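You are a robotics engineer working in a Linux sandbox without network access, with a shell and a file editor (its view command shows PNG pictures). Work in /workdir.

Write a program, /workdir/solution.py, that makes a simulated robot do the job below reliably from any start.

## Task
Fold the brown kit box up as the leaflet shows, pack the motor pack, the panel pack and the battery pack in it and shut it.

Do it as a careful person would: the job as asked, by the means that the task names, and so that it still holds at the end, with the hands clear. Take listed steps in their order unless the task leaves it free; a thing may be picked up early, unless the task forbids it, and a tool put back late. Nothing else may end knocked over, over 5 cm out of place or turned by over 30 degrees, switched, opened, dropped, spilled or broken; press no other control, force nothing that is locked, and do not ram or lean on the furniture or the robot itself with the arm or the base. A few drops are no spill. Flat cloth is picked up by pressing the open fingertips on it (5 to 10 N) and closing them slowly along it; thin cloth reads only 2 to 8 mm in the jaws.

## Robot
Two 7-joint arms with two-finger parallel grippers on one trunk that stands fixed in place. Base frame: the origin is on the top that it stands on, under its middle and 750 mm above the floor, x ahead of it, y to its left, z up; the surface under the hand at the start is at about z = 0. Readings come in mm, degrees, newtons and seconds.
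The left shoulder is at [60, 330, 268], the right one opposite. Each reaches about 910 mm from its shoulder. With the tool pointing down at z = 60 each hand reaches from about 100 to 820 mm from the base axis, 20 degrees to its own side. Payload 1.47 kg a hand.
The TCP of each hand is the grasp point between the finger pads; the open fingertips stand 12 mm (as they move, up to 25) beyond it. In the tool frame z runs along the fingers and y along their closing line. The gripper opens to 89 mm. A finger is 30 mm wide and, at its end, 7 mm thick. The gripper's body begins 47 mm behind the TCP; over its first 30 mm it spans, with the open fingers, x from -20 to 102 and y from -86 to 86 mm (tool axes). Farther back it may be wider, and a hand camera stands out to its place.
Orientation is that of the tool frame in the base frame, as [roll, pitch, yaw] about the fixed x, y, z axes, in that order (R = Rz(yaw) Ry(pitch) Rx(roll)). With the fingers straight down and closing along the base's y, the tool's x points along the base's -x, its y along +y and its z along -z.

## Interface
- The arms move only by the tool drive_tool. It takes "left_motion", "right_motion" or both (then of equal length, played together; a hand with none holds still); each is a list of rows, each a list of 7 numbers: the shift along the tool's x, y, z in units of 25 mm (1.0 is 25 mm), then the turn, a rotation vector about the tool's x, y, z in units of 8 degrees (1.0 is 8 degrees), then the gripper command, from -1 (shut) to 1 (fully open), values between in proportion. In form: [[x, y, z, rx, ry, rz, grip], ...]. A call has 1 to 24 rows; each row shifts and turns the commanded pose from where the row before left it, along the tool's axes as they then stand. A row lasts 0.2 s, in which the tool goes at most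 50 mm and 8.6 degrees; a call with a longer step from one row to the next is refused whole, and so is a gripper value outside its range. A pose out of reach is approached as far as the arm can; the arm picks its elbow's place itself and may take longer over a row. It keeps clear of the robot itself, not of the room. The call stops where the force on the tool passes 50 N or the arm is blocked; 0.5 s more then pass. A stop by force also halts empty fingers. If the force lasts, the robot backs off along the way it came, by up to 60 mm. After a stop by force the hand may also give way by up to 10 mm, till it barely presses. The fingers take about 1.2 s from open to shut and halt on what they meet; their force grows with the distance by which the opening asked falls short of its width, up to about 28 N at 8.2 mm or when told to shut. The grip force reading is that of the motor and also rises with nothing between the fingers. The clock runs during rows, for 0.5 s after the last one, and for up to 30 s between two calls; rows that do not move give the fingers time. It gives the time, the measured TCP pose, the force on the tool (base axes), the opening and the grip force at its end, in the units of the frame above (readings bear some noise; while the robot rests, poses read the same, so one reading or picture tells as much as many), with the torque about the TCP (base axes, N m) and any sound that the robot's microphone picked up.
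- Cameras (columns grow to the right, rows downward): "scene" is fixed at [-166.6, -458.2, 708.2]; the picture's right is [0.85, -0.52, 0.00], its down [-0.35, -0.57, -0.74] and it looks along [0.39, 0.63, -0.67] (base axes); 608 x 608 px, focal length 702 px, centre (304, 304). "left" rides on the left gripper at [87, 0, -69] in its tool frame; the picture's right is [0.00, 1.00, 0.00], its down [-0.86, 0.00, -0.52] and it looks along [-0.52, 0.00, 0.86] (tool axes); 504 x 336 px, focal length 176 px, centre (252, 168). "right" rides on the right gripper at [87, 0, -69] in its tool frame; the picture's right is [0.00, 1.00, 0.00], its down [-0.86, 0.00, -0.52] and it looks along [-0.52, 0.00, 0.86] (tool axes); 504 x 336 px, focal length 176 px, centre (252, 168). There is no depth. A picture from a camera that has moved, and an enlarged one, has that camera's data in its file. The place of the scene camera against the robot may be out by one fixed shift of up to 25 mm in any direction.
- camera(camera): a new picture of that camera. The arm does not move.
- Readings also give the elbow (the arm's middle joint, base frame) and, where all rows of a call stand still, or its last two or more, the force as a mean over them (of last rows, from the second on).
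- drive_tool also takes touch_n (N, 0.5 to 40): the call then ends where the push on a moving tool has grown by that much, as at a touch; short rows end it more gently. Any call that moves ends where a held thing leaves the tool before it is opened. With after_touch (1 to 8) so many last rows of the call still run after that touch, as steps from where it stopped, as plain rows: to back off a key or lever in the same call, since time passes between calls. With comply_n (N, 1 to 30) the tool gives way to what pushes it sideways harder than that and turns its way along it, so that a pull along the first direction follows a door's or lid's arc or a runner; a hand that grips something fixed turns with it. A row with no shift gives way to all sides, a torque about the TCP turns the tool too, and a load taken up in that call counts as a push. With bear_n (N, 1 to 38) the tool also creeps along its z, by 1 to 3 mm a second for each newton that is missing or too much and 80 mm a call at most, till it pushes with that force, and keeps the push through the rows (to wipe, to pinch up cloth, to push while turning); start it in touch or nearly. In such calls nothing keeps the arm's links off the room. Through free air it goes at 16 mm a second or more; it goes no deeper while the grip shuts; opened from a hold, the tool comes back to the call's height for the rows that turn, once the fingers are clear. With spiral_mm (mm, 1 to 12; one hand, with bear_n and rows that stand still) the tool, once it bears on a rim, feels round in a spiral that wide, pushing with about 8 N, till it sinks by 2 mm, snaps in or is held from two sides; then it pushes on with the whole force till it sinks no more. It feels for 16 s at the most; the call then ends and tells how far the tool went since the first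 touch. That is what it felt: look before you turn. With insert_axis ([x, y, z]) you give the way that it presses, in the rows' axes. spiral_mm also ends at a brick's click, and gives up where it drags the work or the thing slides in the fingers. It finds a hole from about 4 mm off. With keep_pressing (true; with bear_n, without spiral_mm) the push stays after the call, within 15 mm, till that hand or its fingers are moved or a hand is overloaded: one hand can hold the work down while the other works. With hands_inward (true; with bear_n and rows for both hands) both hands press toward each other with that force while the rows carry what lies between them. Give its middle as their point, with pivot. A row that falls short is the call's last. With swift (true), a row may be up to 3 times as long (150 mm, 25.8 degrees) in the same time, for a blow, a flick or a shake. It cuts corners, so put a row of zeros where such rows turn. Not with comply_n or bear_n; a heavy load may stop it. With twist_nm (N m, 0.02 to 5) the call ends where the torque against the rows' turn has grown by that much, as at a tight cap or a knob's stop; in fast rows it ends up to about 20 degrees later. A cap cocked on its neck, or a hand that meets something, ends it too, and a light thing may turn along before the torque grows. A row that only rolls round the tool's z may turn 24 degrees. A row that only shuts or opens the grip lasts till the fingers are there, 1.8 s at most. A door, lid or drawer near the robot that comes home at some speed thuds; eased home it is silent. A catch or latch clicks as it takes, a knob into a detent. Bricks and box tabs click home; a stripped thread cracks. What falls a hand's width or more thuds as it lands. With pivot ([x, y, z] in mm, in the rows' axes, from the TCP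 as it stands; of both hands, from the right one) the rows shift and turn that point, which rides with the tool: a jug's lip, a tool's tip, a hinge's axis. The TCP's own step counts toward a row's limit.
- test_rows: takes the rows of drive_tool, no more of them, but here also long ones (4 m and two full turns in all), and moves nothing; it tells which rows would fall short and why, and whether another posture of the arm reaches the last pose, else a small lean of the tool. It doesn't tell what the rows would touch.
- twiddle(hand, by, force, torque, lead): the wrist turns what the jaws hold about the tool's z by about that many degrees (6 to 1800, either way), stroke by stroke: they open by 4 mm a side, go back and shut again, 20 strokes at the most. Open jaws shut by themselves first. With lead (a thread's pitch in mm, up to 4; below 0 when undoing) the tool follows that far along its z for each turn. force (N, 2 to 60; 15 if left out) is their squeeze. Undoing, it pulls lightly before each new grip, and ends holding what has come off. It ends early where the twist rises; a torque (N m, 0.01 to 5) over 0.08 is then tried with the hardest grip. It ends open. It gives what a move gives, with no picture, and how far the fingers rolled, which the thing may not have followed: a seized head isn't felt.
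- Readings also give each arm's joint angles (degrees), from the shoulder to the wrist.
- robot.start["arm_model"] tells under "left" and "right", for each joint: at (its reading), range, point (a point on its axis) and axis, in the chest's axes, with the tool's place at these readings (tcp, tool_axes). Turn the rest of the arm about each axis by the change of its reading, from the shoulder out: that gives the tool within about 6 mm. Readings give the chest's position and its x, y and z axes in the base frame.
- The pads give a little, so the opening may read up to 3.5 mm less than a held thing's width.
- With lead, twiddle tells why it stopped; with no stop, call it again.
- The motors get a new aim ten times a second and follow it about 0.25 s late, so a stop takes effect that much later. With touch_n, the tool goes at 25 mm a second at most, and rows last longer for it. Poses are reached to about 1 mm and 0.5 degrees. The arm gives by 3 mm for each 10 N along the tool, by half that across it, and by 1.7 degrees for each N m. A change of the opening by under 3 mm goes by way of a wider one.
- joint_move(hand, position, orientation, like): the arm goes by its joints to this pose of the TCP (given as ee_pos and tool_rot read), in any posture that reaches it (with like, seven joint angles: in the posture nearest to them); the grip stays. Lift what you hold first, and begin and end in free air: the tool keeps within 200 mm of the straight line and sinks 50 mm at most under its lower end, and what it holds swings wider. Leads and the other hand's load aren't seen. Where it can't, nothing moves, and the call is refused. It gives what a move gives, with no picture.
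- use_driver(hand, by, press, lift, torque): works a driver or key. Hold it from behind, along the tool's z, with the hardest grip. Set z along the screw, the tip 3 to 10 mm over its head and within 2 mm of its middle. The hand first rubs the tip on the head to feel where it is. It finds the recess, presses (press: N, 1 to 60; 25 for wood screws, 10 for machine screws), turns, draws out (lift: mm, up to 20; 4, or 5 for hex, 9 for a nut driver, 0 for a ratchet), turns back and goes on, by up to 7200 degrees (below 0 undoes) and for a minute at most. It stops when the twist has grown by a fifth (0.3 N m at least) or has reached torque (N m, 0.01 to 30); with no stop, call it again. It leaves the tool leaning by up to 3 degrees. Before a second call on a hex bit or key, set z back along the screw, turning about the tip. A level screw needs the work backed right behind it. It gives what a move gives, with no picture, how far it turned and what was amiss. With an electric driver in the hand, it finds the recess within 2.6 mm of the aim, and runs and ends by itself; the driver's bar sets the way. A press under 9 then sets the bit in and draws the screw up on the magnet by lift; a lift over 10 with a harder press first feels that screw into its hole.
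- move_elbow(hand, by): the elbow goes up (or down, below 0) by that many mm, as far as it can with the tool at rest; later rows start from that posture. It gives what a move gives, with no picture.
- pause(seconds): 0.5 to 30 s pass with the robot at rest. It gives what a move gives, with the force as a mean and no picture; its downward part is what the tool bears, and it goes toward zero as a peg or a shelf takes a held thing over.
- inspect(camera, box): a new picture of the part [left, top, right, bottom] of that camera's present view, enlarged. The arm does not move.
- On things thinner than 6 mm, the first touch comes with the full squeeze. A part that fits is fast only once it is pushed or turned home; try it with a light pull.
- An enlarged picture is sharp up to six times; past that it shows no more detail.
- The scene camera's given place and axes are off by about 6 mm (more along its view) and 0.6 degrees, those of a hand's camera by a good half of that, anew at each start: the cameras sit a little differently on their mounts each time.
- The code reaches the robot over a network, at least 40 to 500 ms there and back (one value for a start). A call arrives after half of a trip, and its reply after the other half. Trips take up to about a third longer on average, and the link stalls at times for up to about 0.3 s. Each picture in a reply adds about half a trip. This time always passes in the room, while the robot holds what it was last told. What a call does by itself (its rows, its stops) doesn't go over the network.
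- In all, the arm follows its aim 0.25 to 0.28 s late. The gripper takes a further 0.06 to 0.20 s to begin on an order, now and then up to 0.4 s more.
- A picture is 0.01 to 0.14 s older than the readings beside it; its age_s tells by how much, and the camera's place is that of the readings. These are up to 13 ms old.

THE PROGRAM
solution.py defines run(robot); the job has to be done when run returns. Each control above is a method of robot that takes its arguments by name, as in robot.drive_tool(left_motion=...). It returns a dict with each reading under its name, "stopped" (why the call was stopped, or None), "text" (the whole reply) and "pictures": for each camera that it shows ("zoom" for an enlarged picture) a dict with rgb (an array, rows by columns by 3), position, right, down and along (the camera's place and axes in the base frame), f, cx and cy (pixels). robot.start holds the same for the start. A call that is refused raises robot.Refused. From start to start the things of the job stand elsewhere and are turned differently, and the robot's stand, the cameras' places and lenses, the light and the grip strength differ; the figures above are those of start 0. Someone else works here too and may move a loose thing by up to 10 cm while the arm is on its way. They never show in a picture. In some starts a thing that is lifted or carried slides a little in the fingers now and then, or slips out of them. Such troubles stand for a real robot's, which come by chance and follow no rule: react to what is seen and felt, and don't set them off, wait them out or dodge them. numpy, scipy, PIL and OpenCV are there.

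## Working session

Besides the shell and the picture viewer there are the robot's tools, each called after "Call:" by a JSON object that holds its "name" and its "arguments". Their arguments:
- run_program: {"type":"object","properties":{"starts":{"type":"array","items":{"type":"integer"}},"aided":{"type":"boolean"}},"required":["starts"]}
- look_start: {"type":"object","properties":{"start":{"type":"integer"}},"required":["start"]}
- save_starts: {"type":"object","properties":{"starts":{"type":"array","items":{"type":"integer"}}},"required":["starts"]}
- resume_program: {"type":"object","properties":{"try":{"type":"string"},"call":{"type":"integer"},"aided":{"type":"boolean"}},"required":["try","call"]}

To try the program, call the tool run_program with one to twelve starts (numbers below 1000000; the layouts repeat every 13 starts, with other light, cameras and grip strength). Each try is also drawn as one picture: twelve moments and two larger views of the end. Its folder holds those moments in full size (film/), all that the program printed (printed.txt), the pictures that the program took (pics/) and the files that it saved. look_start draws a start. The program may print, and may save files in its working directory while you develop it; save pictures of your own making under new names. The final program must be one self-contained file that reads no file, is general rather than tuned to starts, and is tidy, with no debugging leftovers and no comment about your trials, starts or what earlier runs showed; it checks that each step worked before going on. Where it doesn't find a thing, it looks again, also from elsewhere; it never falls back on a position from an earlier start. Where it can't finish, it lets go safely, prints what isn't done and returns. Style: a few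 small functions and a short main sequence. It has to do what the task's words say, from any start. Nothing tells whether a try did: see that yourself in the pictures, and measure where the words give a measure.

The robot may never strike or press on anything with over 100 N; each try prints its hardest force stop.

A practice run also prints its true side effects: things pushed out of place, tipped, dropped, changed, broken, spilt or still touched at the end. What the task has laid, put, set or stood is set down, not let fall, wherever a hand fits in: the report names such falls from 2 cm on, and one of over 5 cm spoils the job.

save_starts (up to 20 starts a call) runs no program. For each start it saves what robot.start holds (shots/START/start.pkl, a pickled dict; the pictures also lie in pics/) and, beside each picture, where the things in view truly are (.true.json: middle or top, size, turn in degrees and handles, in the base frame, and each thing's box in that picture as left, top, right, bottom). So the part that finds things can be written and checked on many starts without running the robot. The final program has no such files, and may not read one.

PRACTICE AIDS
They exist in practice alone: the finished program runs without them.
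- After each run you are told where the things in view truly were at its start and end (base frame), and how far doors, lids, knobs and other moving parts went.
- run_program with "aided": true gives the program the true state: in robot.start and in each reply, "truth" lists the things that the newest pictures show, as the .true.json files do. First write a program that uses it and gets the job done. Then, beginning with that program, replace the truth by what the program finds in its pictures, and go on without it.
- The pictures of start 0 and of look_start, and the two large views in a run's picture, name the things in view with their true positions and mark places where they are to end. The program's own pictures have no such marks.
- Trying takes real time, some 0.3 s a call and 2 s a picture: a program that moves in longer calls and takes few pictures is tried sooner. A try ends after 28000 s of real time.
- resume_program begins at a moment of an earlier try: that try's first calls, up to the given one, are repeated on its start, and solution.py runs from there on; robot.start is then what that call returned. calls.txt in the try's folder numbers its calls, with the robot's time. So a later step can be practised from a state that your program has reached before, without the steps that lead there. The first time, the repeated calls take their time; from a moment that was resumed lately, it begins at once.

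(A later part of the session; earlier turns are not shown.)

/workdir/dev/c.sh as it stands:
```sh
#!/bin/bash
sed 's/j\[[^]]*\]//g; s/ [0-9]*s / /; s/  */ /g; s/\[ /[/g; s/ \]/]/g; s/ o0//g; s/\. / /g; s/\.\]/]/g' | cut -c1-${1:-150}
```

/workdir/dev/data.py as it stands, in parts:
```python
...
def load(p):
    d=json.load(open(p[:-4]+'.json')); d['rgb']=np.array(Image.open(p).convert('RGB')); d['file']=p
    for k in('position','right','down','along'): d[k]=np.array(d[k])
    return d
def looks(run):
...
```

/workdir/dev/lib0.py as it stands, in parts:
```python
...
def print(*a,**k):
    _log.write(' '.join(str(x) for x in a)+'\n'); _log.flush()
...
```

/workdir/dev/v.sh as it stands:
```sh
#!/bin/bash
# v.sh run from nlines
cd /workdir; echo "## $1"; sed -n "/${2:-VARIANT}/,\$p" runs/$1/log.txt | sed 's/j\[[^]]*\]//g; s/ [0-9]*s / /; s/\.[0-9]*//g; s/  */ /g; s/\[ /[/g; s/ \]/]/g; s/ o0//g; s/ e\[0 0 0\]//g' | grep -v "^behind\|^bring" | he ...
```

```bash
cd /workdir && cat dev/packs.py dev/look.py
```

```text
# size, colour (against a grey table) and place in the box
PACKS = {'motor pack': ((62, 40, 28), lambda r, g, b: (r > 2.15 * g) & (b > 0.8 * g), (-40, -24)),
         'panel pack': ((74, 52, 18), lambda r, g, b: (b > 1.25 * g) & (b > 1.35 * r), (41, -5)),
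         'battery pack': ((56, 33, 19), lambda r, g, b: (r < 0.89 * g) & (b < 1.05 * g), (-40, 26))}


def fly(rig, pose):
    """Takes F to a pose; past the front of its own base it goes high and close."""
    def beyond(p):
        return (rig.frame.axes @ (p[0] - arm_base(rig, 'F')))[1] * rig.frame.mirror < 0
    here = jaws(rig.goal('F'), pose[2])
    if beyond(pose) != beyond(here):
        rig.move(F=[up(here, max(0, 220 - here[0][2]))])
        travel(rig, 'F', jaws(bench(rig, (280, -330, 200), tool(X)), pose[2]))
        travel(rig, 'F', up(pose, max(0, 180 - pose[0][2])))
    travel(rig, 'F', pose)


def grip_for(rig, pack, place):
    """The pose that grips a pack across its width, leaning so far that the arm has room here and at its new place."""
    base = arm_base(rig, 'F')
    along = pack.along * np.sign(pack.along @ (pack.bottom - base))
    lean = next((a for a in range(0, 26, 2) if all(np.hypot(*(point + way * 248 * sin(a) - base)[:2]) > 235
                                                   for point, way in ((pack.bottom, along), (place, X)))), 26)
    low = max(4 + 15 * sin(lean), pack.size[2] - 15)
    return at_tip(pack.bottom + Z * low, turn(Z, azimuth(along)) @ tool(X, lean), pack.size[1]), lean, low


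def move_pack(rig, name, place):
    pack = search_pack(rig, name)
    for height in (100, 45, 45, 45):
        grip, lean, low = grip_for(rig, pack, place)
        fly(rig, jaws(up(grip, height), WIDE if height > 50 else pack.size[1] + 26))
        before, pack = pack, find_pack(rig, name)
        if pack is None:
            raise Failed(f'the {name} is gone')
        if height < 50 and np.linalg.norm(pack.bottom - before.bottom) < 4:
            break
    grip, lean, low = grip_for(rig, pack, place)
    log(name, 'lean', lean)
    rig.move(F=[jaws(up(grip, 28), pack.size[1] + 26)])
    if not rig.move(options={'touch_n': 4}, F=[jaws(grip, pack.size[1] + 26)]):
        raise Failed(f'the fingers landed on something beside the {name}')
    rig.move(F=[jaws(grip, 0)] * 3)
    st(rig, 'gripped', 'F', 1)
    if abs(rig.pose('F')[2] - pack.size[1]) > 5:
        raise Failed(f'the jaws missed the {name}')
    there = jaws(at_tip(place + Z * low, tool(X, lean), pack.size[1]), 0)
    rig.carrying = True
    rig.move(F=[up(rig.goal('F'), max(20, 66 - pack.bottom[2]))])
    fly(rig, up(there, 66 - place[2]))
    look(rig)
    rig.move(F=[up(there, 14)])
    st(rig, 'over', 'F', 1)
    rig.move(options={'touch_n': 3}, F=[up(there, -4)])
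    st(rig, 'down', 'F')
    rig.carrying = False
    unpinch(rig, 'F', pack.size[1] + 7, 110)


def clear_the_way(rig):
    """Sets aside any pack that lies where the box is to go for its lid."""
    for name in PACKS:
        pack = find_pack(rig, name)
        if pack is not None:
            corners = (pack.faces.reshape(-1, 3) @ rig.frame.axes.T + rig.frame.origin - spot(rig, *LID).origin) * vec(1, rig.frame.mirror, 1)
            if ((abs(corners[:, 0]) < 108) & (corners[:, 1] > -81)).any():
                log('in the way', name)
                move_pack(rig, name, free_place(rig))


def pack_box(rig):
    for name, (_, _, place) in PACKS.items():
        if not packed(rig, name):
            move_pack(rig, name, vec(*place, 3))
            if not packed(rig, name):
                raise Failed(f'the {name} does not lie right')


def packed(rig, name):
    pack = find_pack(rig, name)
    return pack is not None and (abs(pack.faces - vec(0, 4, 0)) < vec(94, 68, 50)).all()




def snap(rig, hand):
    side = rig.side[hand]
    picture = rig.robot.camera(camera=side)['pictures'][side]
    if side not in rig.cameras:
        rig.cameras[side] = Camera(picture)
    return View(rig.cameras[side], picture)


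def recognise(rig, views, frames, expected):
    """Finds the box, starting from these places, and measures the expected creases. False if it is not there."""
    for view in views:
        view.ignore(rig.clutter)
    frame, angle = fit_box(views, *search_box(views, frames, rig.angle, expected))
    shown = np.concatenate([view.label[view.covered(faces(frame, angle))] for view in views])
    if (shown > 0).sum() < 3000 + 8 * (shown < 0).sum():
        return False
    rig.frame = frame
    rig.angle.update({name: angle[name] for name in expected})
    return True


def look(rig, expected=None):
    """Checks in the middle of a step that the box is still where it was."""
    frame, angle = rig.frame, dict(rig.angle)
    found = recognise(rig, [snap(rig, hand) for hand in 'NF'], [frame], expected or {})
    if not found or np.linalg.norm(rig.frame.origin - frame.origin) > 15 or abs(rig.frame.yaw - frame.yaw) > 6:
        rig.frame, rig.angle = frame, angle
        raise Failed('the box is not where it was')


def look_round(rig, expected=None):
    """Takes the hands home and finds the box, if need be from further places."""
    if not attempt(rig, go_home):
        go_home(rig)
    old = rig.frame
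    frames = [Frame(*(old.origin + way * 70)[:2], old.yaw, old.mirror) for way in (0 * X, X, -X, Y, -Y)]
    views, expected = [snap(rig, hand) for hand in 'NF'], expected or {}
    if {**rig.angle, **expected}['back wall'] > 18:
        expected = {name: expected.get(name, rig.angle[name]) for name in ('back wall', 'lid', 'flap')}
        travel(rig, 'F', bench(rig, (235, 20, 220), tool(X), WIDE))
        views.append(snap(rig, 'F'))
        go_home(rig)
    if recognise(rig, views, frames, expected):
        return
    for point, spin in (((200, 0, 280), 70), ((250, -150, 280), 30)):
        travel(rig, 'F', bench(rig, point, tool(X, spin=spin), WIDE))
        views.append(snap(rig, 'F'))
        if recognise(rig, views, frames, {**rig.angle, **expected}):
            return go_home(rig)
    raise Failed('the box is not to be seen')


def find_blank(rig):
    """Finds the flat blank; the hand at its lid's end is N from here on."""
    rig.move(**{hand: [up(rig.goal(hand), max(1, 350 - rig.goal(hand)[0][2]))] for hand in 'NF'})
    views, frames = [], [Frame(150, y, yaw) for y in (0, -200, 200) for yaw in range(0, 360, 60)]
    for spin in (0, 30, -30):
        for hand, mirror in (('N', 1), ('F', -1)):
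            rig.swing(hand, Frame(mirror=mirror).out(at_tip(vec(*PARK), tool(X, spin=spin), WIDE)), PARK_JOINTS)
        views += [snap(rig, hand) for hand in 'NF']
        if recognise(rig, views, frames, {}):
            mirror = 1 if cos(rig.frame.yaw) > 0 else -1
            rig.frame = Frame(*rig.frame.origin[:2], wrap(rig.frame.yaw + 90 - 90 * mirror), mirror)
            rig.side = dict(zip('NF', ('left', 'right')[::mirror]))
            return look_round(rig)
    raise Failed('the blank is not to be seen')


def survey(rig):
    """Shows each hand camera the blank from three sides: that tells how it sits, and what else is brown."""
    views = [snap(rig, hand) for hand in 'NF']
    for hand, point, spins in (('F', (190, 30, 170), (90, 10, -70)), ('N', (250, 210, 190), (70, -10, -90))):
        for spin in spins:
            travel(rig, hand, bench(rig, point, tool(X, spin=spin), WIDE))
            views.append(snap(rig, hand))
        make_room(rig)
    look(rig)
    rig.frame, _ = fit_box(views, rig.frame, rig.angle, rig.cameras.values())
    corners = faces(rig.frame, rig.angle)
    rig.clutter = GRID[np.any([view.where((view.label > 0) & ~grown(view.covered(corners), 8)) for view in views], 0)]


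def find_pack(rig, name):
    """The pack as F's camera sees it now, in the box's frame; None if it does not."""
    view = snap(rig, 'F')
    size, coloured, _ = PACKS[name]
    mask = coloured(*view.rgb.transpose(2, 0, 1)) & (view.rgb[..., 1] > 8)
    found = [(score - doubt, pack) for patch, ground in patches(view, mask)
             for doubt, lying in ((0, vec(*size)), (0.08, vec(*size)[[0, 2, 1]]))
             for score, pack in [fit_pack(view, patch, ground, lying)]]
    score, pack = max(found, key=lambda entry: entry[0], default=(0, None))
    if score > 0.6:
        return Pack(rig.frame.axes.T @ (pack.bottom - rig.frame.origin), azimuth(rig.frame.axes.T @ pack.along), pack.size)


def search_pack(rig, name):
    pack = find_pack(rig, name)
    for point, spin in (((250, -170, 220), 20), ((210, -520, 220), -50), ((280, -330, 260), 0), ((170, 40, 260), 60)):
        if pack is None:
            fly(rig, bench(rig, point, tool(X, spin=spin), WIDE))
            pack = find_pack(rig, name)
    if pack is None:
        raise Failed(f'the {name} is not to be seen')
    return pack


def free_place(rig):
    """The spot in front of F's base with the most bare table round it."""
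    fly(rig, bench(rig, (290, -300, 260), tool(X), WIDE))
    view = snap(rig, 'F')
    taken = GRID[~view.where(view.label < 0)] * (1, rig.frame.mirror, 0)
    room, point = max((np.linalg.norm(taken - (x, y, 0), axis=1).min(), (x, y, 0)) for x in range(210, 320, 10) for y in range(-390, -200, 10))
    if room < 45:
        raise Failed('there is no room to set a pack aside')
    return bench(rig, point, tool(X))[0] * (1, 1, 0)
```

```bash
cd /workdir && for s in 104 105 108; do dev/v.sh 073_start$s '==== back_wall' 60 | grep -v "^state\|see look " | dev/c.sh 160 | head -30; done
```

```text
## 073_start104
==== back_wall done, calls 397
pinched F[20 -67 53] F[0 0 -1] o10 box[-2 0 9] -0 t1
carried F[20 -67 54] F[1 0 0] o10 box[-3 0 9] 0 t1
 see look_round True err[1 0] -0 moved [-1 -1] bw=36/36 lid=0/-0 flap=50/50
 pack motor pack [143 -172 8] (-48, npfloat64(28)) err[2 -2 0] 3 tilt 0
 pack motor pack [142 -171 8] (-48, npfloat64(28)) err[1 -0 0] 3 tilt 0
 pack motor pack [140 -169 8] (-50, npfloat64(28)) err[-0 0 0] 1 tilt 0
 pack motor pack [141 -170 8] (-51, npfloat64(28)) err[1 -0 0] 0 tilt 0
motor pack lean 0
gripped F[141 -170 45] F[0 0 2] o39 box[-1 -1 2] 0
over F[-40 -23 54] F[1 0 0] o39 box[-1 -1 2] 0
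down F[-40 -23 40] F[1 0 0] o39 box[0 0 2] 0
 pack motor pack [-37 -23 8] (-2, npfloat64(28)) err[2 0 5] -2 tilt 0
 pack panel pack [78 -215 8] (120, npfloat64(18)) err[1 -1 0] 0 tilt 0
 pack panel pack [78 -215 8] (120, npfloat64(18)) err[1 -1 0] 0 tilt 0
 pack panel pack [77 -215 8] (120, npfloat64(18)) err[1 -0 0] 0 tilt 0
 pack panel pack [77 -214 8] (-59, npfloat64(18)) err[0 0 0] 1 tilt 0
panel pack lean 0
gripped F[77 -213 34] F[0 0 0] o51 box[0 0 2] 0
 ! 439 stopped in row 15 (right hand): the held thing left the tool
TROUBLE pack_box stopped in row 15 (right hand): the held thing left the tool; the commanded pose is now the measured one
at N[94 279 341] F[0 0 0] o89 F[40 -4 94] F[0 1 0] box[0 0 2] 0
 see look_round True err[0 0] -0 moved [-0 1] bw=36/36 lid=0/-1 flap=50/50
AGAIN pack_box
 pack motor pack [-37 -23 8] (2, npfloat64(28)) err[1 1 5] 2 tilt 0
 pack panel pack [55 -30 8] (25, npfloat64(52)) err[0 1 5] -1 tilt 90
 pack panel pack [55 -30 8] (26, npfloat64(52)) err[0 1 5] 0 tilt 90
 pack panel pack [50 -34 8] (27, npfloat64(52)) err[-4 -2 5] 1 tilt 90
 pack panel pack [49 -35 8] (26, npfloat64(52)) err[-5 -2 5] 0 tilt 90
## 073_start105
==== back_wall done, calls 405
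pinched F[19 -68 51] F[-1 0 0] o9 box[0 0 2] -0
carried F[20 -66 52] F[0 0 0] o9 box[1 2 2] 0
 see look_round True err[0 1] 0 moved [1 2] bw=38/37 lid=-0/0 flap=52/51
 pack motor pack None None 
 pack motor pack None None 
 pack motor pack [93 -405 8] (29, npfloat64(28)) err[-1 -0 0] 5 tilt 0
 pack motor pack [94 -404 8] (26, npfloat64(28)) err[-0 0 0] 2 tilt 0
 pack motor pack [93 -404 8] (25, npfloat64(28)) err[-0 0 0] 1 tilt 0
motor pack lean 8
gripped F[98 -402 44] F[0 1 1] o40 box[0 -2 2] -0
over F[-35 -23 54] F[0 -1 1] o40 box[0 -1 2] -0
down F[-38 -22 39] F[-1 0 0] o40 box[0 -1 2] -0
 pack motor pack [-40 -21 8] (0, npfloat64(28)) err[1 1 5] 0 tilt 0
 pack panel pack None None 
 pack panel pack None None 
 pack panel pack [69 -330 8] (16, npfloat64(18)) err[-0 -0 0] 1 tilt 0
 pack panel pack [69 -329 8] (14, npfloat64(18)) err[-1 0 0] -1 tilt 0
 pack panel pack [68 -329 8] (14, npfloat64(18)) err[-1 0 0] -1 tilt 0
panel pack lean 10
gripped F[72 -328 37] F[0 0 0] o51 box[0 -1 2] -0
 ! 457 stopped in row 9 (right hand): the held thing left the tool
TROUBLE pack_box stopped in row 9 (right hand): the held thing left the tool; the commanded pose is now the measured one
at N[93 274 344] F[0 1 1] o89 F[45 -3 97] F[0 -1 1] box[0 -1 2] -0
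 see look_round True err[0 1] 0 moved [0 0] bw=39/37 lid=-2/0 flap=53/51
AGAIN pack_box
 pack motor pack [-42 -21 8] (0, npfloat64(28)) err[-0 1 5] 0 tilt 0
 pack panel pack [62 -121 8] (2, npfloat64(18)) err[-1 -18 8] 2 tilt 0
 pack panel pack [62 -121 8] (2, npfloat64(18)) err[-1 -18 8] 2 tilt 0
## 073_start108
==== back_wall done, calls 430
pinched F[19 -66 54] F[0 0 1] o10 box[-3 2 2] 1
carried F[19 -66 55] F[0 0 0] o10 box[-2 2 2] 0
 see look_round True err[0 0] 0 moved [-1 2] bw=40/38 lid=-3/0 flap=47/50
 pack motor pack None None 
 pack motor pack None None 
 pack motor pack [47 -551 8] (-76, npfloat64(28)) err[-1 -2 0] -4 tilt 0
 pack motor pack [48 -548 8] (-72, npfloat64(28)) err[-0 -0 0] 0 tilt 0
 pack motor pack [47 -548 8] (-72, npfloat64(28)) err[-0 0 0] 0 tilt 0
motor pack lean 4
gripped F[48 -549 45] F[1 1 1] o40 box[-1 -1 2] -0
 ! 462 stopped in row 13 (right hand): the held thing left the tool
TROUBLE pack_box stopped in row 13 (right hand): the held thing left the tool; the commanded pose is now the measured one
at N[97 274 343] F[0 0 -1] o89 F[-40 -22 180] F[0 -1 0] box[-1 0 2] -0
 see look_round True err[0 1] 0 moved [0 1] bw=40/37 lid=-3/-0 flap=47/50
AGAIN pack_box
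 pack motor pack [31 -120 0] (0, npfloat64(28)) err[1 -10 0] 27 tilt 0
 pack motor pack [31 -121 0] (0, npfloat64(28)) err[1 -10 0] 27 tilt 0
 pack motor pack [31 -110 0] (-26, npfloat64(28)) err[0 0 0] 1 tilt 0
 pack motor pack [30 -109 1] (-27, npfloat64(28)) err[-0 0 1] 0 tilt 0
motor pack lean 0
TROUBLE pack_box the fingers landed on something beside the motor pack
at N[98 272 343] F[-1 0 0] o89 F[32 -108 67] F[0 -2 3] o66 box[-8 3 2] -2
reset F[0 6 230] F[0 -1 0] o89 box[-3 10 2] -4
 see look_round True err[0 1] 0 moved [-2 10] bw=39/39 lid=0/-0 flap=48/50
AGAIN pack_box
pinched F[19 -67 54] F[0 -2 0] o10 box[0 1 2] -0
carried F[20 -66 55] F[1 0 1] o10 box[0 2 2] 0
 see look_round True err[0 1] -0 moved [-0 3] bw=41/39 lid=-2/-0 flap=50/50
```

```bash
cd /workdir && dev/v.sh 073_start104 'AGAIN pack_box' 16 | tail -9 | dev/c.sh 160;  dev/v.sh 073_start105 'AGAIN pack_box' 16 | tail -12 | dev/c.sh 160; for s in 106; do dev/v.sh 073_start$s 'panel pack lean' 14 | dev/c.sh 160; done; dev/v.sh 073_start112 '==== back_ears' 34 | grep -v "^state\|see look " | dev/c.sh 160;  dev/v.sh 073_start112 'motor pack lean' 18 | grep -v "^state\|see look " | dev/c.sh 160;  dev/v.sh 073_start113 'TROUBLE pack_box' 16 | grep -v "^state\|see look " | dev/c.sh 160
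```

```text
panel pack lean 0
TROUBLE pack_box the fingers landed on something beside the panel pack
at N[95 277 341] F[0 1 0] o89 F[49 -34 74] F[0 0 0] o44 box[0 -1 2] 0
 see look_round True err[0 0] -0 moved [0 -0] bw=36/36 lid=0/-1 flap=50/50
AGAIN pack_box
state bw=36 fbe=92 ffe=90 fs=90 fwg=95 flap=50 fw=89 iw=93 nbe=91 nfe=90 ns=89 nwg=94 wt=86 box[0 0 2] 0
 pack motor pack [-38 -23 8] (-2, npfloat64(28)) err[1 0 5] -2 tilt 0
 pack panel pack [56 -30 8] (22, npfloat64(52)) err[1 1 5] -4 tilt 90
 pack panel pack [56 -30 8] (22, npfloat64(52)) err[1 1 5] -4 tilt 90
 pack panel pack [62 -121 8] (2, npfloat64(18)) err[-1 -18 8] 2 tilt 0
 pack panel pack [64 -101 2] (0, npfloat64(18)) err[0 0 2] 0 tilt 0
 pack panel pack [64 -101 1] (0, npfloat64(18)) err[0 1 1] 0 tilt 0
panel pack lean 0
gripped F[65 -100 28] e[0 0 1] F[0 0 4] o60 box[1 -5 2] -0
TROUBLE pack_box the jaws missed the panel pack
at N[93 274 344] e[-0 0 0] F[0 0 0] o89 F[65 -100 28] e[0 0 1] F[0 0 4] o60 box[1 -5 2] -0
 see look_round True err[-0 1] -0 moved [0 -4] bw=38/36 lid=-2/-0 flap=54/51
AGAIN pack_box
state bw=36 fbe=93 ffe=90 fs=90 fwg=96 flap=51 fw=90 iw=100 nbe=92 nfe=90 ns=89 nwg=94 wt=79 box[0 -1 2] 1
 pack motor pack [-41 -22 8] (3, npfloat64(28)) err[-0 1 5] 3 tilt 0
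 pack panel pack [63 -122 8] (1, npfloat64(18)) err[-0 -22 8] 0 tilt 0
## 073_start106
panel pack lean 4
gripped F[-13 -589 35] F[0 0 0] o52 box[-1 1 2] -0
 see look True err[1 0] 0 moved [-0 1] 
over F[43 -4 45] F[0 0 0] o52 box[-1 0 2] -0
down F[42 -4 30] F[0 0 1] o52 box[-1 0 2] -0
 pack panel pack [40 -5 8] (1, npfloat64(18)) err[1 -1 5] 1 tilt 0
 pack battery pack None None 
 pack battery pack None None 
 pack battery pack None None 
 pack battery pack None None 
 pack battery pack None None 
 pack battery pack None None 
TROUBLE pack_box the battery pack is not to be seen
at N[98 277 341] F[0 0 0] o89 F[-14 -16 271] F[1 0 0] o89 box[-1 0 2] -0
## 073_start112
==== back_ears done, calls 271
 pack motor pack [13 -325 8] (0, npfloat64(28)) err[0 -3 0] -2 tilt 0
 pack panel pack [8 -247 8] (8, npfloat64(18)) err[1 -2 0] -1 tilt 0
 pack battery pack [3 -168 8] (-8, npfloat64(19)) err[-0 -1 -0] 3 tilt 0
in the way battery pack
 pack battery pack [2 -164 8] (-9, npfloat64(19)) err[-0 2 -0] 4 tilt 0
 pack battery pack [3 -167 8] (-3, npfloat64(19)) err[-0 0 -0] -2 tilt 0
 pack battery pack [26 -184 8] (-4, npfloat64(19)) err[-0 0 -0] 1 tilt 0
 pack battery pack [28 -184 8] (-4, npfloat64(19)) err[0 0 -0] 1 tilt 0
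battery pack lean 0
TROUBLE clear_the_way the fingers landed on something beside the battery pack
at N[99 273 343] F[1 1 0] o89 F[27 -185 47] F[0 1 0] o60 box[0 0 2] 0
 see look_round True err[0 0] 0 moved [0 -0] 
AGAIN clear_the_way
 pack motor pack [12 -329 8] (0, npfloat64(28)) err[0 -7 -0] -2 tilt 0
 pack panel pack [7 -247 8] (8, npfloat64(18)) err[0 -3 -0] -1 tilt 0
 pack battery pack [24 -190 8] (0, npfloat64(19)) err[-2 -5 -0] -3 tilt 0
 see look_round True err[0 0] 0 moved [0 -0] 
==== clear_the_way done, calls 297
pinched N[96 37 36] F[0 0 0] o3 box[0 -3 2] -0
carried N[99 35 40] e[3 -2 3] F[0 0 4] o3 box[3 -5 8] -0 t3
 see look_round True err[0 0] 0 moved [3 -5] 
hold N[63 185 28] e[8 -7 10] F[7 -1 19] box[-1 -1 7] 0 t3
table F[-121 180 28] e[-2 -1 2] F[0 -1 3] o45 box[-1 -1 7] 0 t3
swept F[-111 181 29] e[-6 -0 1] F[-6 1 -1] o47 box[-1 -1 7] 0 t3
lean F[-110 181 29] e[-11 -0 0] F[-14 1 1] o47 box[-1 -1 7] 0 t3
 high 4 off -0 more 13
first F[-103 179 48] e[-9 -2 -0] F[-11 -1 3] o47 nwg=30 box[1 -1 7] 0 t3
 off 0
## 073_start112
motor pack lean 22
gripped F[30 -317 43] F[0 1 0] o39 bw=37 box[-1 -1 2] 0
over F[-31 -21 54] F[0 0 1] o39 box[-1 -1 2] 0
down F[-31 -23 38] F[0 -1 0] o39 box[-1 -1 2] 0
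 pack motor pack [-38 -23 8] (0, npfloat64(28)) err[2 0 5] 0 tilt 0
 pack panel pack [15 -247 8] (6, npfloat64(18)) err[1 -4 0] 3 tilt 0
 pack panel pack [15 -247 8] (5, npfloat64(18)) err[1 -4 0] 4 tilt 0
 pack panel pack [14 -241 8] (9, npfloat64(18)) err[0 1 0] 0 tilt 0
 pack panel pack [13 -242 8] (9, npfloat64(18)) err[-0 0 0] 0 tilt 0
panel pack lean 12
TROUBLE pack_box the fingers landed on something beside the panel pack
at N[85 281 342] F[1 0 0] o89 F[18 -242 45] F[0 1 2] o78 box[-1 -1 2] 0
 see look_round True err[1 0] 0 moved [-0 -0] bw=36/37 lid=0/-0 flap=51/51
AGAIN pack_box
 pack motor pack [-40 -22 8] (1, npfloat64(28)) err[0 1 5] -1 tilt 0
 pack panel pack [15 -244 8] (10, npfloat64(18)) err[1 -1 0] -1 tilt 0
## 073_start113
TROUBLE pack_box stopped in row 7 (left hand): the held thing left the tool; the commanded pose is now the measured one
at N[93 275 341] F[0 0 0] o89 F[-100 -132 98] F[0 1 1] box[-1 -1 2] 0
 see look_round True err[1 -0] -0 moved [0 -1] bw=39/38 lid=-0/0 flap=51/50
AGAIN pack_box
 pack motor pack [-36 -23 8] (-1, npfloat64(28)) err[0 0 5] 1 tilt 0
 pack panel pack [42 -4 8] (0, npfloat64(18)) err[-0 -0 5] 0 tilt 0
 pack battery pack [-122 -246 8] (-100, npfloat64(19)) err[-1 -2 -0] 1 tilt 0
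 pack battery pack [-122 -246 8] (-99, npfloat64(19)) err[-1 -2 -0] 0 tilt 0
 pack battery pack [-121 -244 8] (82, npfloat64(19)) err[-0 -0 -0] -1 tilt 0
 pack battery pack [-121 -245 8] (80, npfloat64(19)) err[-1 -1 -0] 1 tilt 0
battery pack lean 22
gripped F[-119 -236 40] F[-1 1 0] o33 box[-1 0 2] -0
over F[-31 25 50] F[1 0 0] o33 box[-1 0 2] 0
down F[-31 26 47] F[0 1 1] o33 box[-1 0 2] 0
```

```bash
cd /workdir && cat dev/see.py
```

```text
def across(*rows):
    """An outline that is the same on both sides of x = 0, from rows of (half width, y)."""
    return [*rows, *[(-x, y) for x, y in rows[::-1]]]


def blank():
    """The panels: what each hangs on, a point of its crease, the way out from there, its flat outline."""
    panels = {'floor': (None, (0, 71.7), -Y, across((96.3, 71.7), (96.3, -71.5))),
              'front wall': ('floor', (0, -71.5), -Y, across((98, -71.5), (98, -119.3))),
              'wall top': ('front wall', (0, -119.3), -Y, across((95.5, -119.3), (95, -126.3))),
              'inner wall': ('wall top', (0, -126.3), -Y, across((95, -126.3), (92, -172.6))),
              'back wall': (None, (0, 71.7), Y, across((95, 71.7), (95, 119.9))),
              'lid': ('back wall', (0, 119.9), Y, across((92, 119.9), (92, 252.6))),
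              'flap': ('lid', (0, 252.6), Y, across((88, 252.6), (76, 293)))}
    for name, side in (('far ', 1), ('near ', -1)):
        for part, parent, crease, out, outline in (
                ('side', 'floor', (96.3, 0), X, [(96.3, -68.5), (145, -68.5), (145, 68.5), (96.3, 68.5)]),
                ('front ear', name + 'side', (0, -68.2), -Y, [(100, -68.2), (143.7, -68.2), (143.7, -108), (134, -127.5), (100, -127.5)]),
                ('back ear', name + 'side', (0, 68.2), Y, [(99, 68.2), (143.7, 68.2), (143.7, 105), (134, 124.7), (99, 124.7)]),
                ('tab', 'inner wall', (0, -172), -Y, [(35, -172), (72, -172), (69, -175.8), (38, -175.8)]),
                ('wing', 'lid', (92, 0), X, [(92, 126), (107, 131.5), (120, 146), (132.3, 171), (132.3, 231.5), (92, 248)])):
            panels[name + part] = parent, np.multiply(crease, (side, 1)), out * (side, 1, 1), np.multiply(outline, (side, 1))
    return {name: (parent, vec(*crease, 1.5), np.cross(out, Z), np.array([[(*outline[min(i, len(outline) - 1)], z) for i in range(6)] for z in (0, 3)]))
            for name, (parent, crease, out, outline) in panels.items()}


PANELS = blank()
GRID = np.moveaxis(np.mgrid[-100:900:10, -800:800:10, 4:5][..., 0], 0, 2).astype(float)
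CUBE = np.array([[np.roll((a, b, c), k) for a, b in ((-1, -1), (1, -1), (1, 1), (-1, 1))] for k in range(3) for c in (-1, 1)]) / 2


def faces(frame, angle):
    """The corners of both faces of every panel in the base frame, with the creases at these angles."""
    placed, corners = {None: (frame.axes, frame.origin)}, []
    swings = Rotation.from_rotvec([axis * angle[name] for name, (_, _, axis, _) in PANELS.items()], degrees=True).as_matrix()
    for swing, (name, (parent, crease, _, flat)) in zip(swings, PANELS.items()):
        axes, origin = placed[parent]
        placed[name] = axes @ swing, origin + axes @ (crease - swing @ crease)
        corners += [*(flat @ placed[name][0].T + placed[name][1])]
    return np.array(corners)


def outside(corners, rays):
    """By what angle each ray from the origin misses the convex faces; below 0 where it hits one."""
    fences = np.cross(corners, np.roll(corners, 1, 1))
    fences *= -np.sign(np.einsum('fki,fi->f', fences, corners.mean(1)))[:, None, None]
    size = np.linalg.norm(fences, axis=2, keepdims=True)
    fences = np.where(size > 1e-6, fences, fences[:, :1]) / np.where(size > 1e-6, size, size[:, :1])
    return (fences.astype('f4') @ rays.T).max(1).min(0)


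def grown(mask, pixels):
    return cv2.dilate(mask.astype('u1'), np.ones((2 * pixels + 1,) * 2, 'u1')) > 0


class Camera:
    """A camera's colour cast, taken from the green table, and how it sits on its mount."""

    def __init__(self, picture):
        rgb = picture['rgb'].reshape(-1, 3) + 1.0
        r, b = (rgb[:, ::2] / rgb[:, 1:2]).T
        self.green = np.median((rgb / rgb[:, 1:2])[(r > .6) & (r < .86) & (b > .7) & (b < 1) & (rgb[:, 1] > 50)], 0)
        self.mount = np.zeros(6)


class View:
    """A picture, labelled card (1) or table (-1), with the rays along the line between the two."""

    def __init__(self, camera, picture):
        self.camera, self.picture = camera, picture
        self.rgb = cv2.GaussianBlur(picture['rgb'].astype('f4'), (0, 0), 0.6) / camera.green.astype('f4') + 1
        r, g, b = self.rgb.transpose(2, 0, 1)
        card = (r - b > .48 * g) & (r > 1.42 * g) & (r < 2.1 * g) & (b > .5 * g) & (g > 20)
        table = (abs(r - g) < .13 * g) & (abs(b - g) < .13 * g) & (g > 28)
        self.label = card.astype('f4') - table
        self.rim = self.contour(r - g, grown(card, 2) & grown(table, 2))

    def contour(self, signal, where):
        """The rays where a signal falls to half of its strength nearby."""
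        level, points = signal - cv2.dilate(signal, np.ones((5, 5), 'u1')) / 2, []
        for step in ((0, 1), (1, 0)):
            beside = np.roll(level, np.negative(step), (0, 1))
            crossed = where & (level * beside < 0)
            points += [np.argwhere(crossed) + np.outer(level[crossed] / (level - beside)[crossed], step)]
        return self.rays(np.concatenate(points)[:, ::-1])

    def rays(self, pixels):
        picture = self.picture
        rays = np.c_[pixels + 0.5 - (picture['cx'], picture['cy']), np.full(len(pixels), picture['f'])]
        return (rays / np.linalg.norm(rays, axis=1, keepdims=True)).astype('f4')

    def place(self):
        axes = np.stack([self.picture[name] for name in ('right', 'down', 'along')], 1)
        mount = self.camera.mount
        return self.picture['position'] + axes @ mount[:3], axes @ Rotation.from_rotvec(mount[3:], degrees=True).as_matrix()

    def miss(self, corners, rays):
        """By about how many pixels the rays miss these faces."""
        position, axes = self.place()
        return outside((corners - position) @ axes, rays) * self.picture['f']

    def project(self, points):
        position, axes = self.place()
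        seen = (points - position) @ axes
        return seen[..., :2] / np.maximum(seen[..., 2:], 1) * self.picture['f'] + (self.picture['cx'] - .5, self.picture['cy'] - .5)

    def covered(self, corners):
        """The mask of the pixels that show these faces."""
        mask = np.zeros(self.label.shape, 'u1')
        for face in np.int32(self.project(corners).clip(-4000, 4000) * 4):
            cv2.fillConvexPoly(mask, face, 1, shift=2)
        return mask > 0

    def where(self, mask):
        """Which points of the table's grid lie under this mask."""
        return cv2.remap(mask.astype('u1'), self.project(GRID).astype('f4'), None, cv2.INTER_NEAREST) > 0

    def ignore(self, points):
        """Takes the card's label off these points."""
        mask = np.zeros(self.label.shape, 'u1')
        for point in np.int32(self.project(points).clip(-99, 999)):
            cv2.circle(mask, point, 11, 1, -1)
        self.label[(mask > 0) & (self.label > 0)] = 0


def climb(score, state, steps):
    """Changes the state in ever smaller steps for as long as its score grows."""
    best = score(state)
    for scale in (16, 8, 4, 2, 1):
        before = None
        while before != best:
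            before = best
            for step in (*np.diag(steps), *-np.diag(steps)):
                while (value := score(state + scale * step)) > best:
                    best, state = value, state + scale * step
    return best, state


def settle(misses, spread, scales=(4, 1.5, 0.6)):
    """The changes, each expected within its spread, that bring most of the misses to zero."""
    change, spread = np.zeros(len(spread)), np.array(spread, float)
    for scale in np.repeat(scales, 3):
        now = misses(change * spread)
        slopes = np.stack([misses((change + step) * spread) - now for step in np.diag(np.minimum(.1, .3 / spread))], 1) / np.minimum(.1, .3 / spread)
        weighted = slopes.T / (1 + (now / scale) ** 2) ** 2 / 4
        change -= np.linalg.solve(weighted @ slopes + np.eye(len(spread)), weighted @ now + change)
    return change * spread


def fit_box(views, frame, angle, cameras=()):
    """Fits the box's place and its bent creases to the card's outline, and the mounts of these cameras too."""
    bent = [name for name in angle if angle[name]]
    mounts = [camera.mount for camera in cameras]
    rims = [view.rim[abs(view.miss(faces(frame, angle), view.rim)) < 15] for view in views]

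    def changed(by):
        for camera, mount, more in zip(cameras, mounts, by[3 + len(bent):].reshape(-1, 6)):
            camera.mount = mount + more
        return (Frame(*(frame.origin[:2] + by[:2]), frame.yaw + by[2], frame.mirror),
                {**angle, **{name: angle[name] + more for name, more in zip(bent, by[3:])}})

    def misses(by):
        corners = faces(*changed(by))
        return np.concatenate([view.miss(corners, rim) for view, rim in zip(views, rims)])
    return changed(settle(misses, [20, 20, 10] + [2 if name == 'floor' else 5 for name in bent] + [4, 4, 4, .4, .4, .4] * len(cameras)))


def search_box(views, frames, angle, expected):
    """The place, and the angles of the expected creases, at which the box covers most card and least table."""
    def unpack(state):
        return Frame(*state[:3], frames[0].mirror), {**angle, **dict(zip(expected, state[3:]))}

    def score(state):
        corners = faces(*unpack(state))
        odd = abs(state[3:] - list(expected.values())).sum() + 100 * np.maximum(0, abs(state[3:] - 50) - 65).sum()
        moved = min(35, np.linalg.norm(state[:2] - frames[0].origin[:2]))
        return sum(view.label[view.covered(corners)].sum() for view in views) - 1.5 * odd - 10 * moved
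    guesses = [angle, expected] + [{**angle, 'lid': lid} for lid in (0, 25) if angle['lid'] > 30]
    starts = {(*frame.origin[:2], frame.yaw, *[guess[name] for name in expected]) for frame in frames for guess in guesses}
    return unpack(max((climb(score, vec(*start), [2, 2, 1] + [2] * len(expected)) for start in starts), key=lambda found: found[0])[1])


class Pack:
    """A block by the middle of its bottom, its turn and its size."""

    def __init__(self, bottom, yaw, size):
        self.bottom, self.along, self.size = bottom, turn(Z, yaw) @ X, size
        self.faces = bottom + (CUBE + Z / 2) * size @ turn(Z, yaw).T


def patches(view, mask):
    """The patches of a mask, lettering filled in, that lie on table or on card or wood, and that ground's height."""
    mask = ~grown(~grown(mask, 3), 3)
    for outline in cv2.findContours(mask.astype('u1'), cv2.RETR_EXTERNAL, cv2.CHAIN_APPROX_SIMPLE)[0]:
        if cv2.contourArea(outline) > 60:
            patch = cv2.fillConvexPoly(np.zeros(mask.shape, 'u1'), cv2.convexHull(outline), 1) > 0
            ground = view.label[grown(patch, 7) & ~grown(patch, 2)]
            if abs(ground).mean() > 0.4:
                yield patch, 8 * (ground.mean() > -0.3)


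def fit_pack(view, patch, ground, size):
    """How well a pack explains a patch of the picture (1 at best), and how it then lies."""
    position, axes = view.place()
    ray = axes @ view.rays(np.argwhere(patch).mean(0)[None, ::-1])[0]
    ray /= min(ray[2], -0.1)
    start = position + ray * (ground + size[2] / 2 - position[2]) - Z * size[2] / 2
    label = np.where(patch, 1, np.interp(view.label, [-1, 0, 1], [-0.4, -0.2, -1])) / patch.sum()

    def placed(state):
        return Pack(start + vec(*state[:2], 0) + ray * abs(state[2]), state[3], size)

    def score(state):
        return label[view.covered(placed(state).faces)].sum() - abs(state[2]) / 250
    best, state = max((climb(score, vec(0, 0, 0, yaw), [.5, .5, 1, 1]) for yaw in (0, 60, 120)), key=lambda found: found[0])
    return best, placed(state)
```

```bash
cd /workdir && grep -h "TROUBLE \(pack_box\|clear\)" runs/0{59,6*,70}_start*/log.txt | cut -c1-100 | sort | uniq -c; ls runs/073_start106/pics | tail -12; python - <<'E'
import json,glob
L=[json.loads(l) for l in open('runs/073_start106/looks.jsonl')]
print(len(L))
for i,l in enumerate(L):
    if 'find_pack' in l['by'] or '_find_pack' in l['by']:
        t=l['truth'].get('battery pack',{})
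        print(i,round(l['time']),l['by'][:3],[[round(x) for x in v] for v in l['pics'].values()],t.get('centre'),t.get('yaw'))
E
```

```text
      1 TROUBLE clear_the_way a pose was out of reach
      1 TROUBLE clear_the_way stopped in row 7 (left hand): the held thing left the tool; the commanded pose
      4 TROUBLE clear_the_way there is no room to set a pack aside
      1 TROUBLE pack_box stopped in row 12 (right hand): the held thing left the tool; the commanded pose is
      1 TROUBLE pack_box stopped in row 15 (right hand): the held thing left the tool; the commanded pose is
      2 TROUBLE pack_box stopped in row 8 (right hand): the held thing left the tool; the commanded pose is 
      1 TROUBLE pack_box stopped in row 9 (left hand): the held thing left the tool; the commanded pose is n
      8 TROUBLE pack_box the motor pack is not to be seen
628_right.json
628_right.png
633_right.json
633_right.png
635_right.json
635_right.png
639_left.json
639_left.png
640_right.json
640_right.png
642_right.json
642_right.png
161
70 480 ['find_pack', 'clear_the_way', 'attempt'] [[188, 126, 325]] [215.0, -489.0, 18.0] -49.0
71 480 ['find_pack', 'clear_the_way', 'attempt'] [[188, 126, 325]] [215.0, -489.0, 18.0] -49.0
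72 480 ['find_pack', 'clear_the_way', 'attempt'] [[188, 126, 325]] [215.0, -489.0, 18.0] -49.0
103 722 ['find_pack', 'packed', 'pack_box'] [[187, 127, 325]] [215.0, -489.0, 18.0] -49.0
104 722 ['find_pack', 'search_pack', 'move_pack'] [[187, 127, 325]] [215.0, -489.0, 18.0] -49.0
105 726 ['find_pack', 'search_pack', 'move_pack'] [[332, -142, 303]] [215.0, -489.0, 18.0] -49.0
106 734 ['find_pack', 'move_pack', 'pack_box'] [[156, -626, 216]] [215.0, -489.0, 18.0] -49.0
107 736 ['find_pack', 'move_pack', 'pack_box'] [[140, -643, 160]] [215.0, -489.0, 18.0] -49.0
110 757 ['find_pack', 'packed', 'pack_box'] [[232, 28, 222]] [215.0, -489.0, 18.0] -49.0
111 757 ['find_pack', 'packed', 'pack_box'] [[232, 28, 222]] [215.0, -489.0, 18.0] -49.0
112 757 ['find_pack', 'search_pack', 'move_pack'] [[232, 28, 222]] [215.0, -489.0, 18.0] -49.0
113 761 ['find_pack', 'search_pack', 'move_pack'] [[335, -140, 302]] [215.0, -489.0, 18.0] -49.0
114 768 ['find_pack', 'move_pack', 'pack_box'] [[183, -624, 199]] [215.0, -489.0, 18.0] -49.0
115 769 ['find_pack', 'move_pack', 'pack_box'] [[197, -615, 145]] [215.0, -489.0, 18.0] -49.0
118 791 ['find_pack', 'packed', 'pack_box'] [[320, 46, 204]] [215.0, -489.0, 18.0] -49.0
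119 791 ['find_pack', 'packed', 'pack_box'] [[320, 46, 204]] [215.0, -489.0, 18.0] -49.0
120 791 ['find_pack', 'search_pack', 'move_pack'] [[320, 46, 204]] [215.0, -489.0, 18.0] -49.0
121 794 ['find_pack', 'search_pack', 'move_pack'] [[332, -143, 302]] [215.0, -489.0, 18.0] -49.0
122 800 ['find_pack', 'search_pack', 'move_pack'] [[267, -587, 302]] [215.0, -489.0, 18.0] -49.0
123 802 ['find_pack', 'search_pack', 'move_pack'] [[369, -331, 343]] [215.0, -489.0, 18.0] -49.0
124 808 ['find_pack', 'search_pack', 'move_pack'] [[214, 113, 341]] [215.0, -489.0, 18.0] -49.0
128 820 ['find_pack', 'packed', 'pack_box'] [[187, 127, 326]] [215.0, -489.0, 18.0] -49.0
129 820 ['find_pack', 'packed', 'pack_box'] [[187, 127, 326]] [215.0, -489.0, 18.0] -49.0
130 820 ['find_pack', 'packed', 'pack_box'] [[187, 127, 326]] [215.0, -489.0, 18.0] -49.0
131 820 ['find_pack', 'search_pack', 'move_pack'] [[187, 127, 326]] [215.0, -489.0, 18.0] -49.0
132 825 ['find_pack', 'search_pack', 'move_pack'] [[331, -142, 302]] [215.0, -489.0, 18.0] -49.0
133 832 ['find_pack', 'search_pack', 'move_pack'] [[265, -588, 303]] [215.0, -489.0, 18.0] -49.0
134 835 ['find_pack', 'search_pack', 'move_pack'] [[368, -331, 343]] [215.0, -489.0, 18.0] -49.0
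135 838 ['find_pack', 'search_pack', 'move_pack'] [[214, 115, 342]] [215.0, -489.0, 18.0] -49.0
139 849 ['find_pack', 'packed', 'pack_box'] [[187, 126, 326]] [215.0, -489.0, 18.0] -49.0
140 849 ['find_pack', 'packed', 'pack_box'] [[187, 126, 326]] [215.0, -489.0, 18.0] -49.0
141 849 ['find_pack', 'packed', 'pack_box'] [[187, 126, 326]] [215.0, -489.0, 18.0] -49.0
142 849 ['find_pack', 'search_pack', 'move_pack'] [[187, 126, 326]] [215.0, -489.0, 18.0] -49.0
143 854 ['find_pack', 'search_pack', 'move_pack'] [[332, -141, 302]] [215.0, -489.0, 18.0] -49.0
144 860 ['find_pack', 'search_pack', 'move_pack'] [[267, -587, 303]] [215.0, -489.0, 18.0] -49.0
145 865 ['find_pack', 'search_pack', 'move_pack'] [[368, -330, 343]] [215.0, -489.0, 18.0] -49.0
146 868 ['find_pack', 'search_pack', 'move_pack'] [[216, 114, 343]] [215.0, -489.0, 18.0] -49.0
150 881 ['find_pack', 'packed', 'pack_box'] [[186, 126, 324]] [215.0, -489.0, 18.0] -49.0
151 881 ['find_pack', 'packed', 'pack_box'] [[186, 126, 324]] [215.0, -489.0, 18.0] -49.0
152 881 ['find_pack', 'packed', 'pack_box'] [[186, 126, 324]] [215.0, -489.0, 18.0] -49.0
153 881 ['find_pack', 'search_pack', 'move_pack'] [[186, 126, 324]] [215.0, -489.0, 18.0] -49.0
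154 886 ['find_pack', 'search_pack', 'move_pack'] [[332, -141, 302]] [215.0, -489.0, 18.0] -49.0
155 893 ['find_pack', 'search_pack', 'move_pack'] [[266, -588, 302]] [215.0, -489.0, 18.0] -49.0
156 898 ['find_pack', 'search_pack', 'move_pack'] [[367, -330, 342]] [215.0, -489.0, 18.0] -49.0
157 902 ['find_pack', 'search_pack', 'move_pack'] [[214, 113, 343]] [215.0, -489.0, 18.0] -49.0
```

```bash
cd /workdir && python - <<'E'
import glob,json
from PIL import Image
fs=sorted(glob.glob('runs/073_start106/pics/*_right.png'))
sel=fs[-4:]+fs[-8:-4]
import numpy as np
ims=[Image.open(f).convert('RGB') for f in fs if 1]
P=[json.load(open(f[:-3]+'json')) for f in fs]
idx=[i for i,p in enumerate(P) if p['position'][1]<-100 and int(fs[i].split('/')[-1][:3])>400]
print([(fs[i][-13:],[round(x) for x in P[i]['position']]) for i in idx][:10])
W=Image.new('RGB',(504*3,336*2))
for k,i in enumerate(idx[3:9]): W.paste(ims[i],(504*(k%3),336*(k//3)))
W.save('/tmp/m.png')
E
```

```text
[('493_right.png', [332, -142, 303]), ('499_right.png', [156, -626, 216]), ('501_right.png', [140, -643, 160]), ('519_right.png', [335, -140, 302]), ('524_right.png', [183, -624, 199]), ('526_right.png', [197, -615, 145]), ('545_right.png', [332, -143, 302]), ('550_right.png', [267, -587, 302]), ('552_right.png', [369, -331, 343]), ('572_right.png', [331, -142, 302])]
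```

View /tmp/m.png

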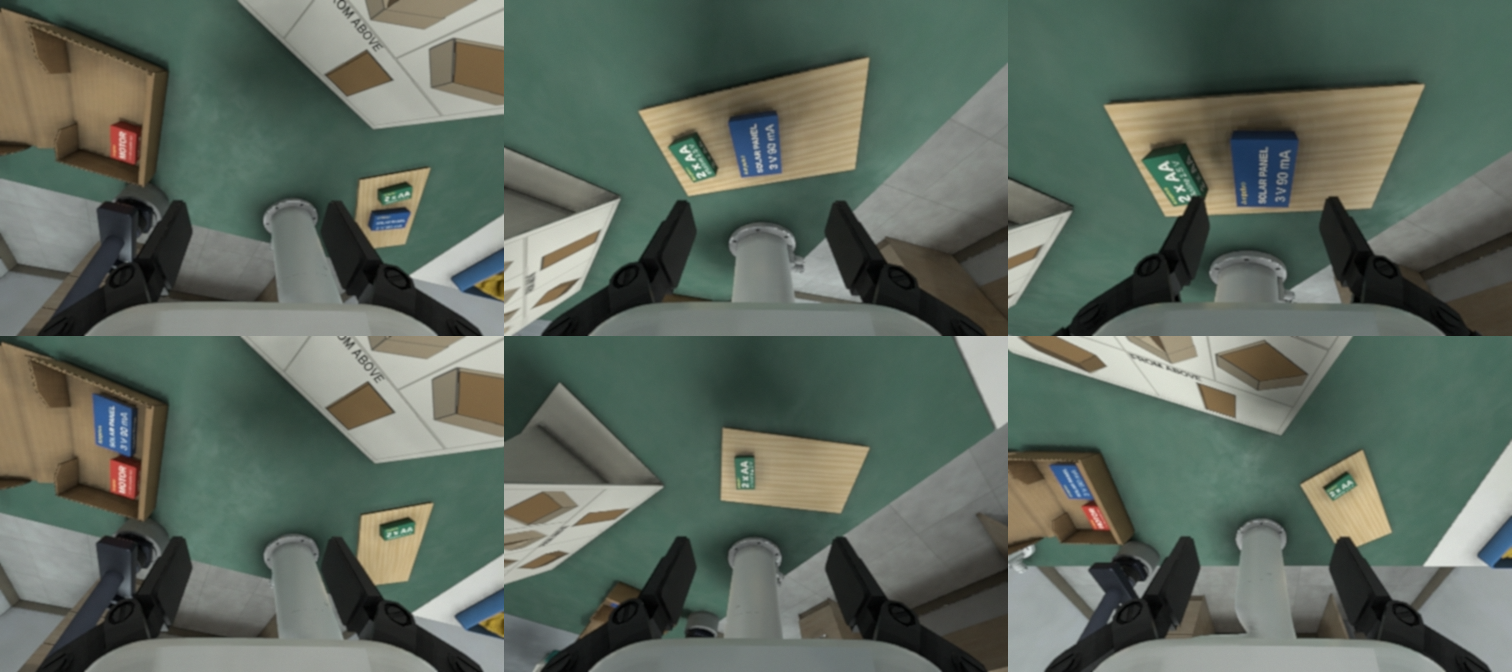

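```bash
cd /workdir && cat dev/data.py; cat dev/t0.py | head -40; ls dev/*.py
```

```text
import json,glob,os,numpy as np
from PIL import Image
def load(p):
    d=json.load(open(p[:-4]+'.json')); d['rgb']=np.array(Image.open(p).convert('RGB')); d['file']=p
    for k in('position','right','down','along'): d[k]=np.array(d[k])
    return d
def looks(run):
    fs=[f for f in sorted(glob.glob(f'/workdir/runs/{run}/pics/*.png'),key=lambda f:int(os.path.basename(f).split('_')[0])) if not os.path.basename(f).startswith('000')]
    out=[];i=0
    for l in open(f'/workdir/runs/{run}/looks.jsonl'):
        d=json.loads(l); P={}
        for cam,pos in d['pics'].items():
            if i>=len(fs): return out
            assert fs[i].endswith(cam+'.png'),(fs[i],cam)
            P[cam]=fs[i]; i+=1
        d['files']=P; out.append(d)
    return out
def sheet(ims,cols,path='/tmp/m.png',scale=1):
    h=max(i.shape[0] for i in ims); w=max(i.shape[1] for i in ims)
    S=np.zeros((h*((len(ims)+cols-1)//cols),w*cols,3),np.uint8)
    for k,i in enumerate(ims): S[k//cols*h:k//cols*h+i.shape[0],k%cols*w:k%cols*w+i.shape[1]]=i
    I=Image.fromarray(S)
    if scale!=1: I=I.resize((int(I.width*scale),int(I.height*scale)),Image.LANCZOS)
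    I.save(path)
import sys; sys.path.insert(0,'/workdir/dev')
from data import *
import cv2,time,collections
np.set_printoptions(precision=1,suppress=True,linewidth=200)
for f in('rig','base','see'): exec(open(f'/workdir/dev/{f}.py').read())
def true_state(d):
    T=d['truth']; t=T['brown kit box']; m=1 if cos(t['yaw'])>0 else -1
    fr=Frame(t['centre'][0],t['centre'][1],wrap(t['yaw']-(180 if m<0 else 0)),m); A={n:0 for n in PANELS}
    for n,t2 in T.items():
        if 'now' in t2:
            w=n.replace('lid wing','wing').replace('lid flap','flap').split()
            if w[0] in('left','right'): w[0]='far' if (w[0]=='right')==(m>0) else 'near'
            A[' '.join(w)]=t2['now'] if abs(t2['now'])>2 else 0
    A['floor']=t['tilt']; A['back wall']=A['back wall']-t['tilt'] if A['back wall']>t['tilt']+3 else 0
    return fr,A
def cameras(L): return {c:Camera(load(f)) for c,f in L[0]['files'].items()}
def views(d,C): return [View(C[c],load(f)) for c,f in d['files'].items()]
def draw(v,corners,k=3,box=None):
    im=cv2.resize(v.picture['rgb'],None,fx=k,fy=k,interpolation=cv2.INTER_CUBIC)
    for f in v.project(corners): cv2.polylines(im,[np.round(((f+.5)*k-.5)*16).astype(np.int32)],True,(255,255,0),1,cv2.LINE_AA,4)
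    p=v.rim[:,:2]/v.rim[:,2:]*v.picture['f']+(v.picture['cx'],v.picture['cy'])
    for q in p*k: im[min(int(q[1]),im.shape[0]-1),min(int(q[0]),im.shape[1]-1)]=(255,0,0)
    return im
def calibrate(L,C):
    S=[i for i,d in enumerate(L) if d['by'][0]=='survey']; S=[S[0]-1,*S[:6]]
    V=[v for i in S for v in views(L[i],C)]; fr,A=true_state(L[S[-1]])
    f2,_=fit_box(V,fr,A,[C['left'],C['right']]); return V,fr,f2,A
dev/base.py
dev/cheat.py
dev/data.py
dev/dbg.py
dev/dbg2.py
dev/e1.py
dev/e2.py
dev/fam.py
dev/fold.py
dev/kin.py
dev/lay.py
dev/lib0.py
dev/lid.py
dev/look.py
dev/m.py
dev/main.py
dev/maps.py
dev/packs.py
dev/place.py
dev/pp.py
dev/r.py
dev/reach.py
dev/rig.py
dev/s0.py
dev/s1.py
dev/s2.py
dev/s3.py
dev/s4.py
dev/s5.py
dev/s6.py
dev/see.py
dev/sols.py
dev/sub.py
dev/t0.py
dev/tray.py
dev/u.py
dev/x1.py
dev/x2.py
dev/x3.py
dev/x4.py
```

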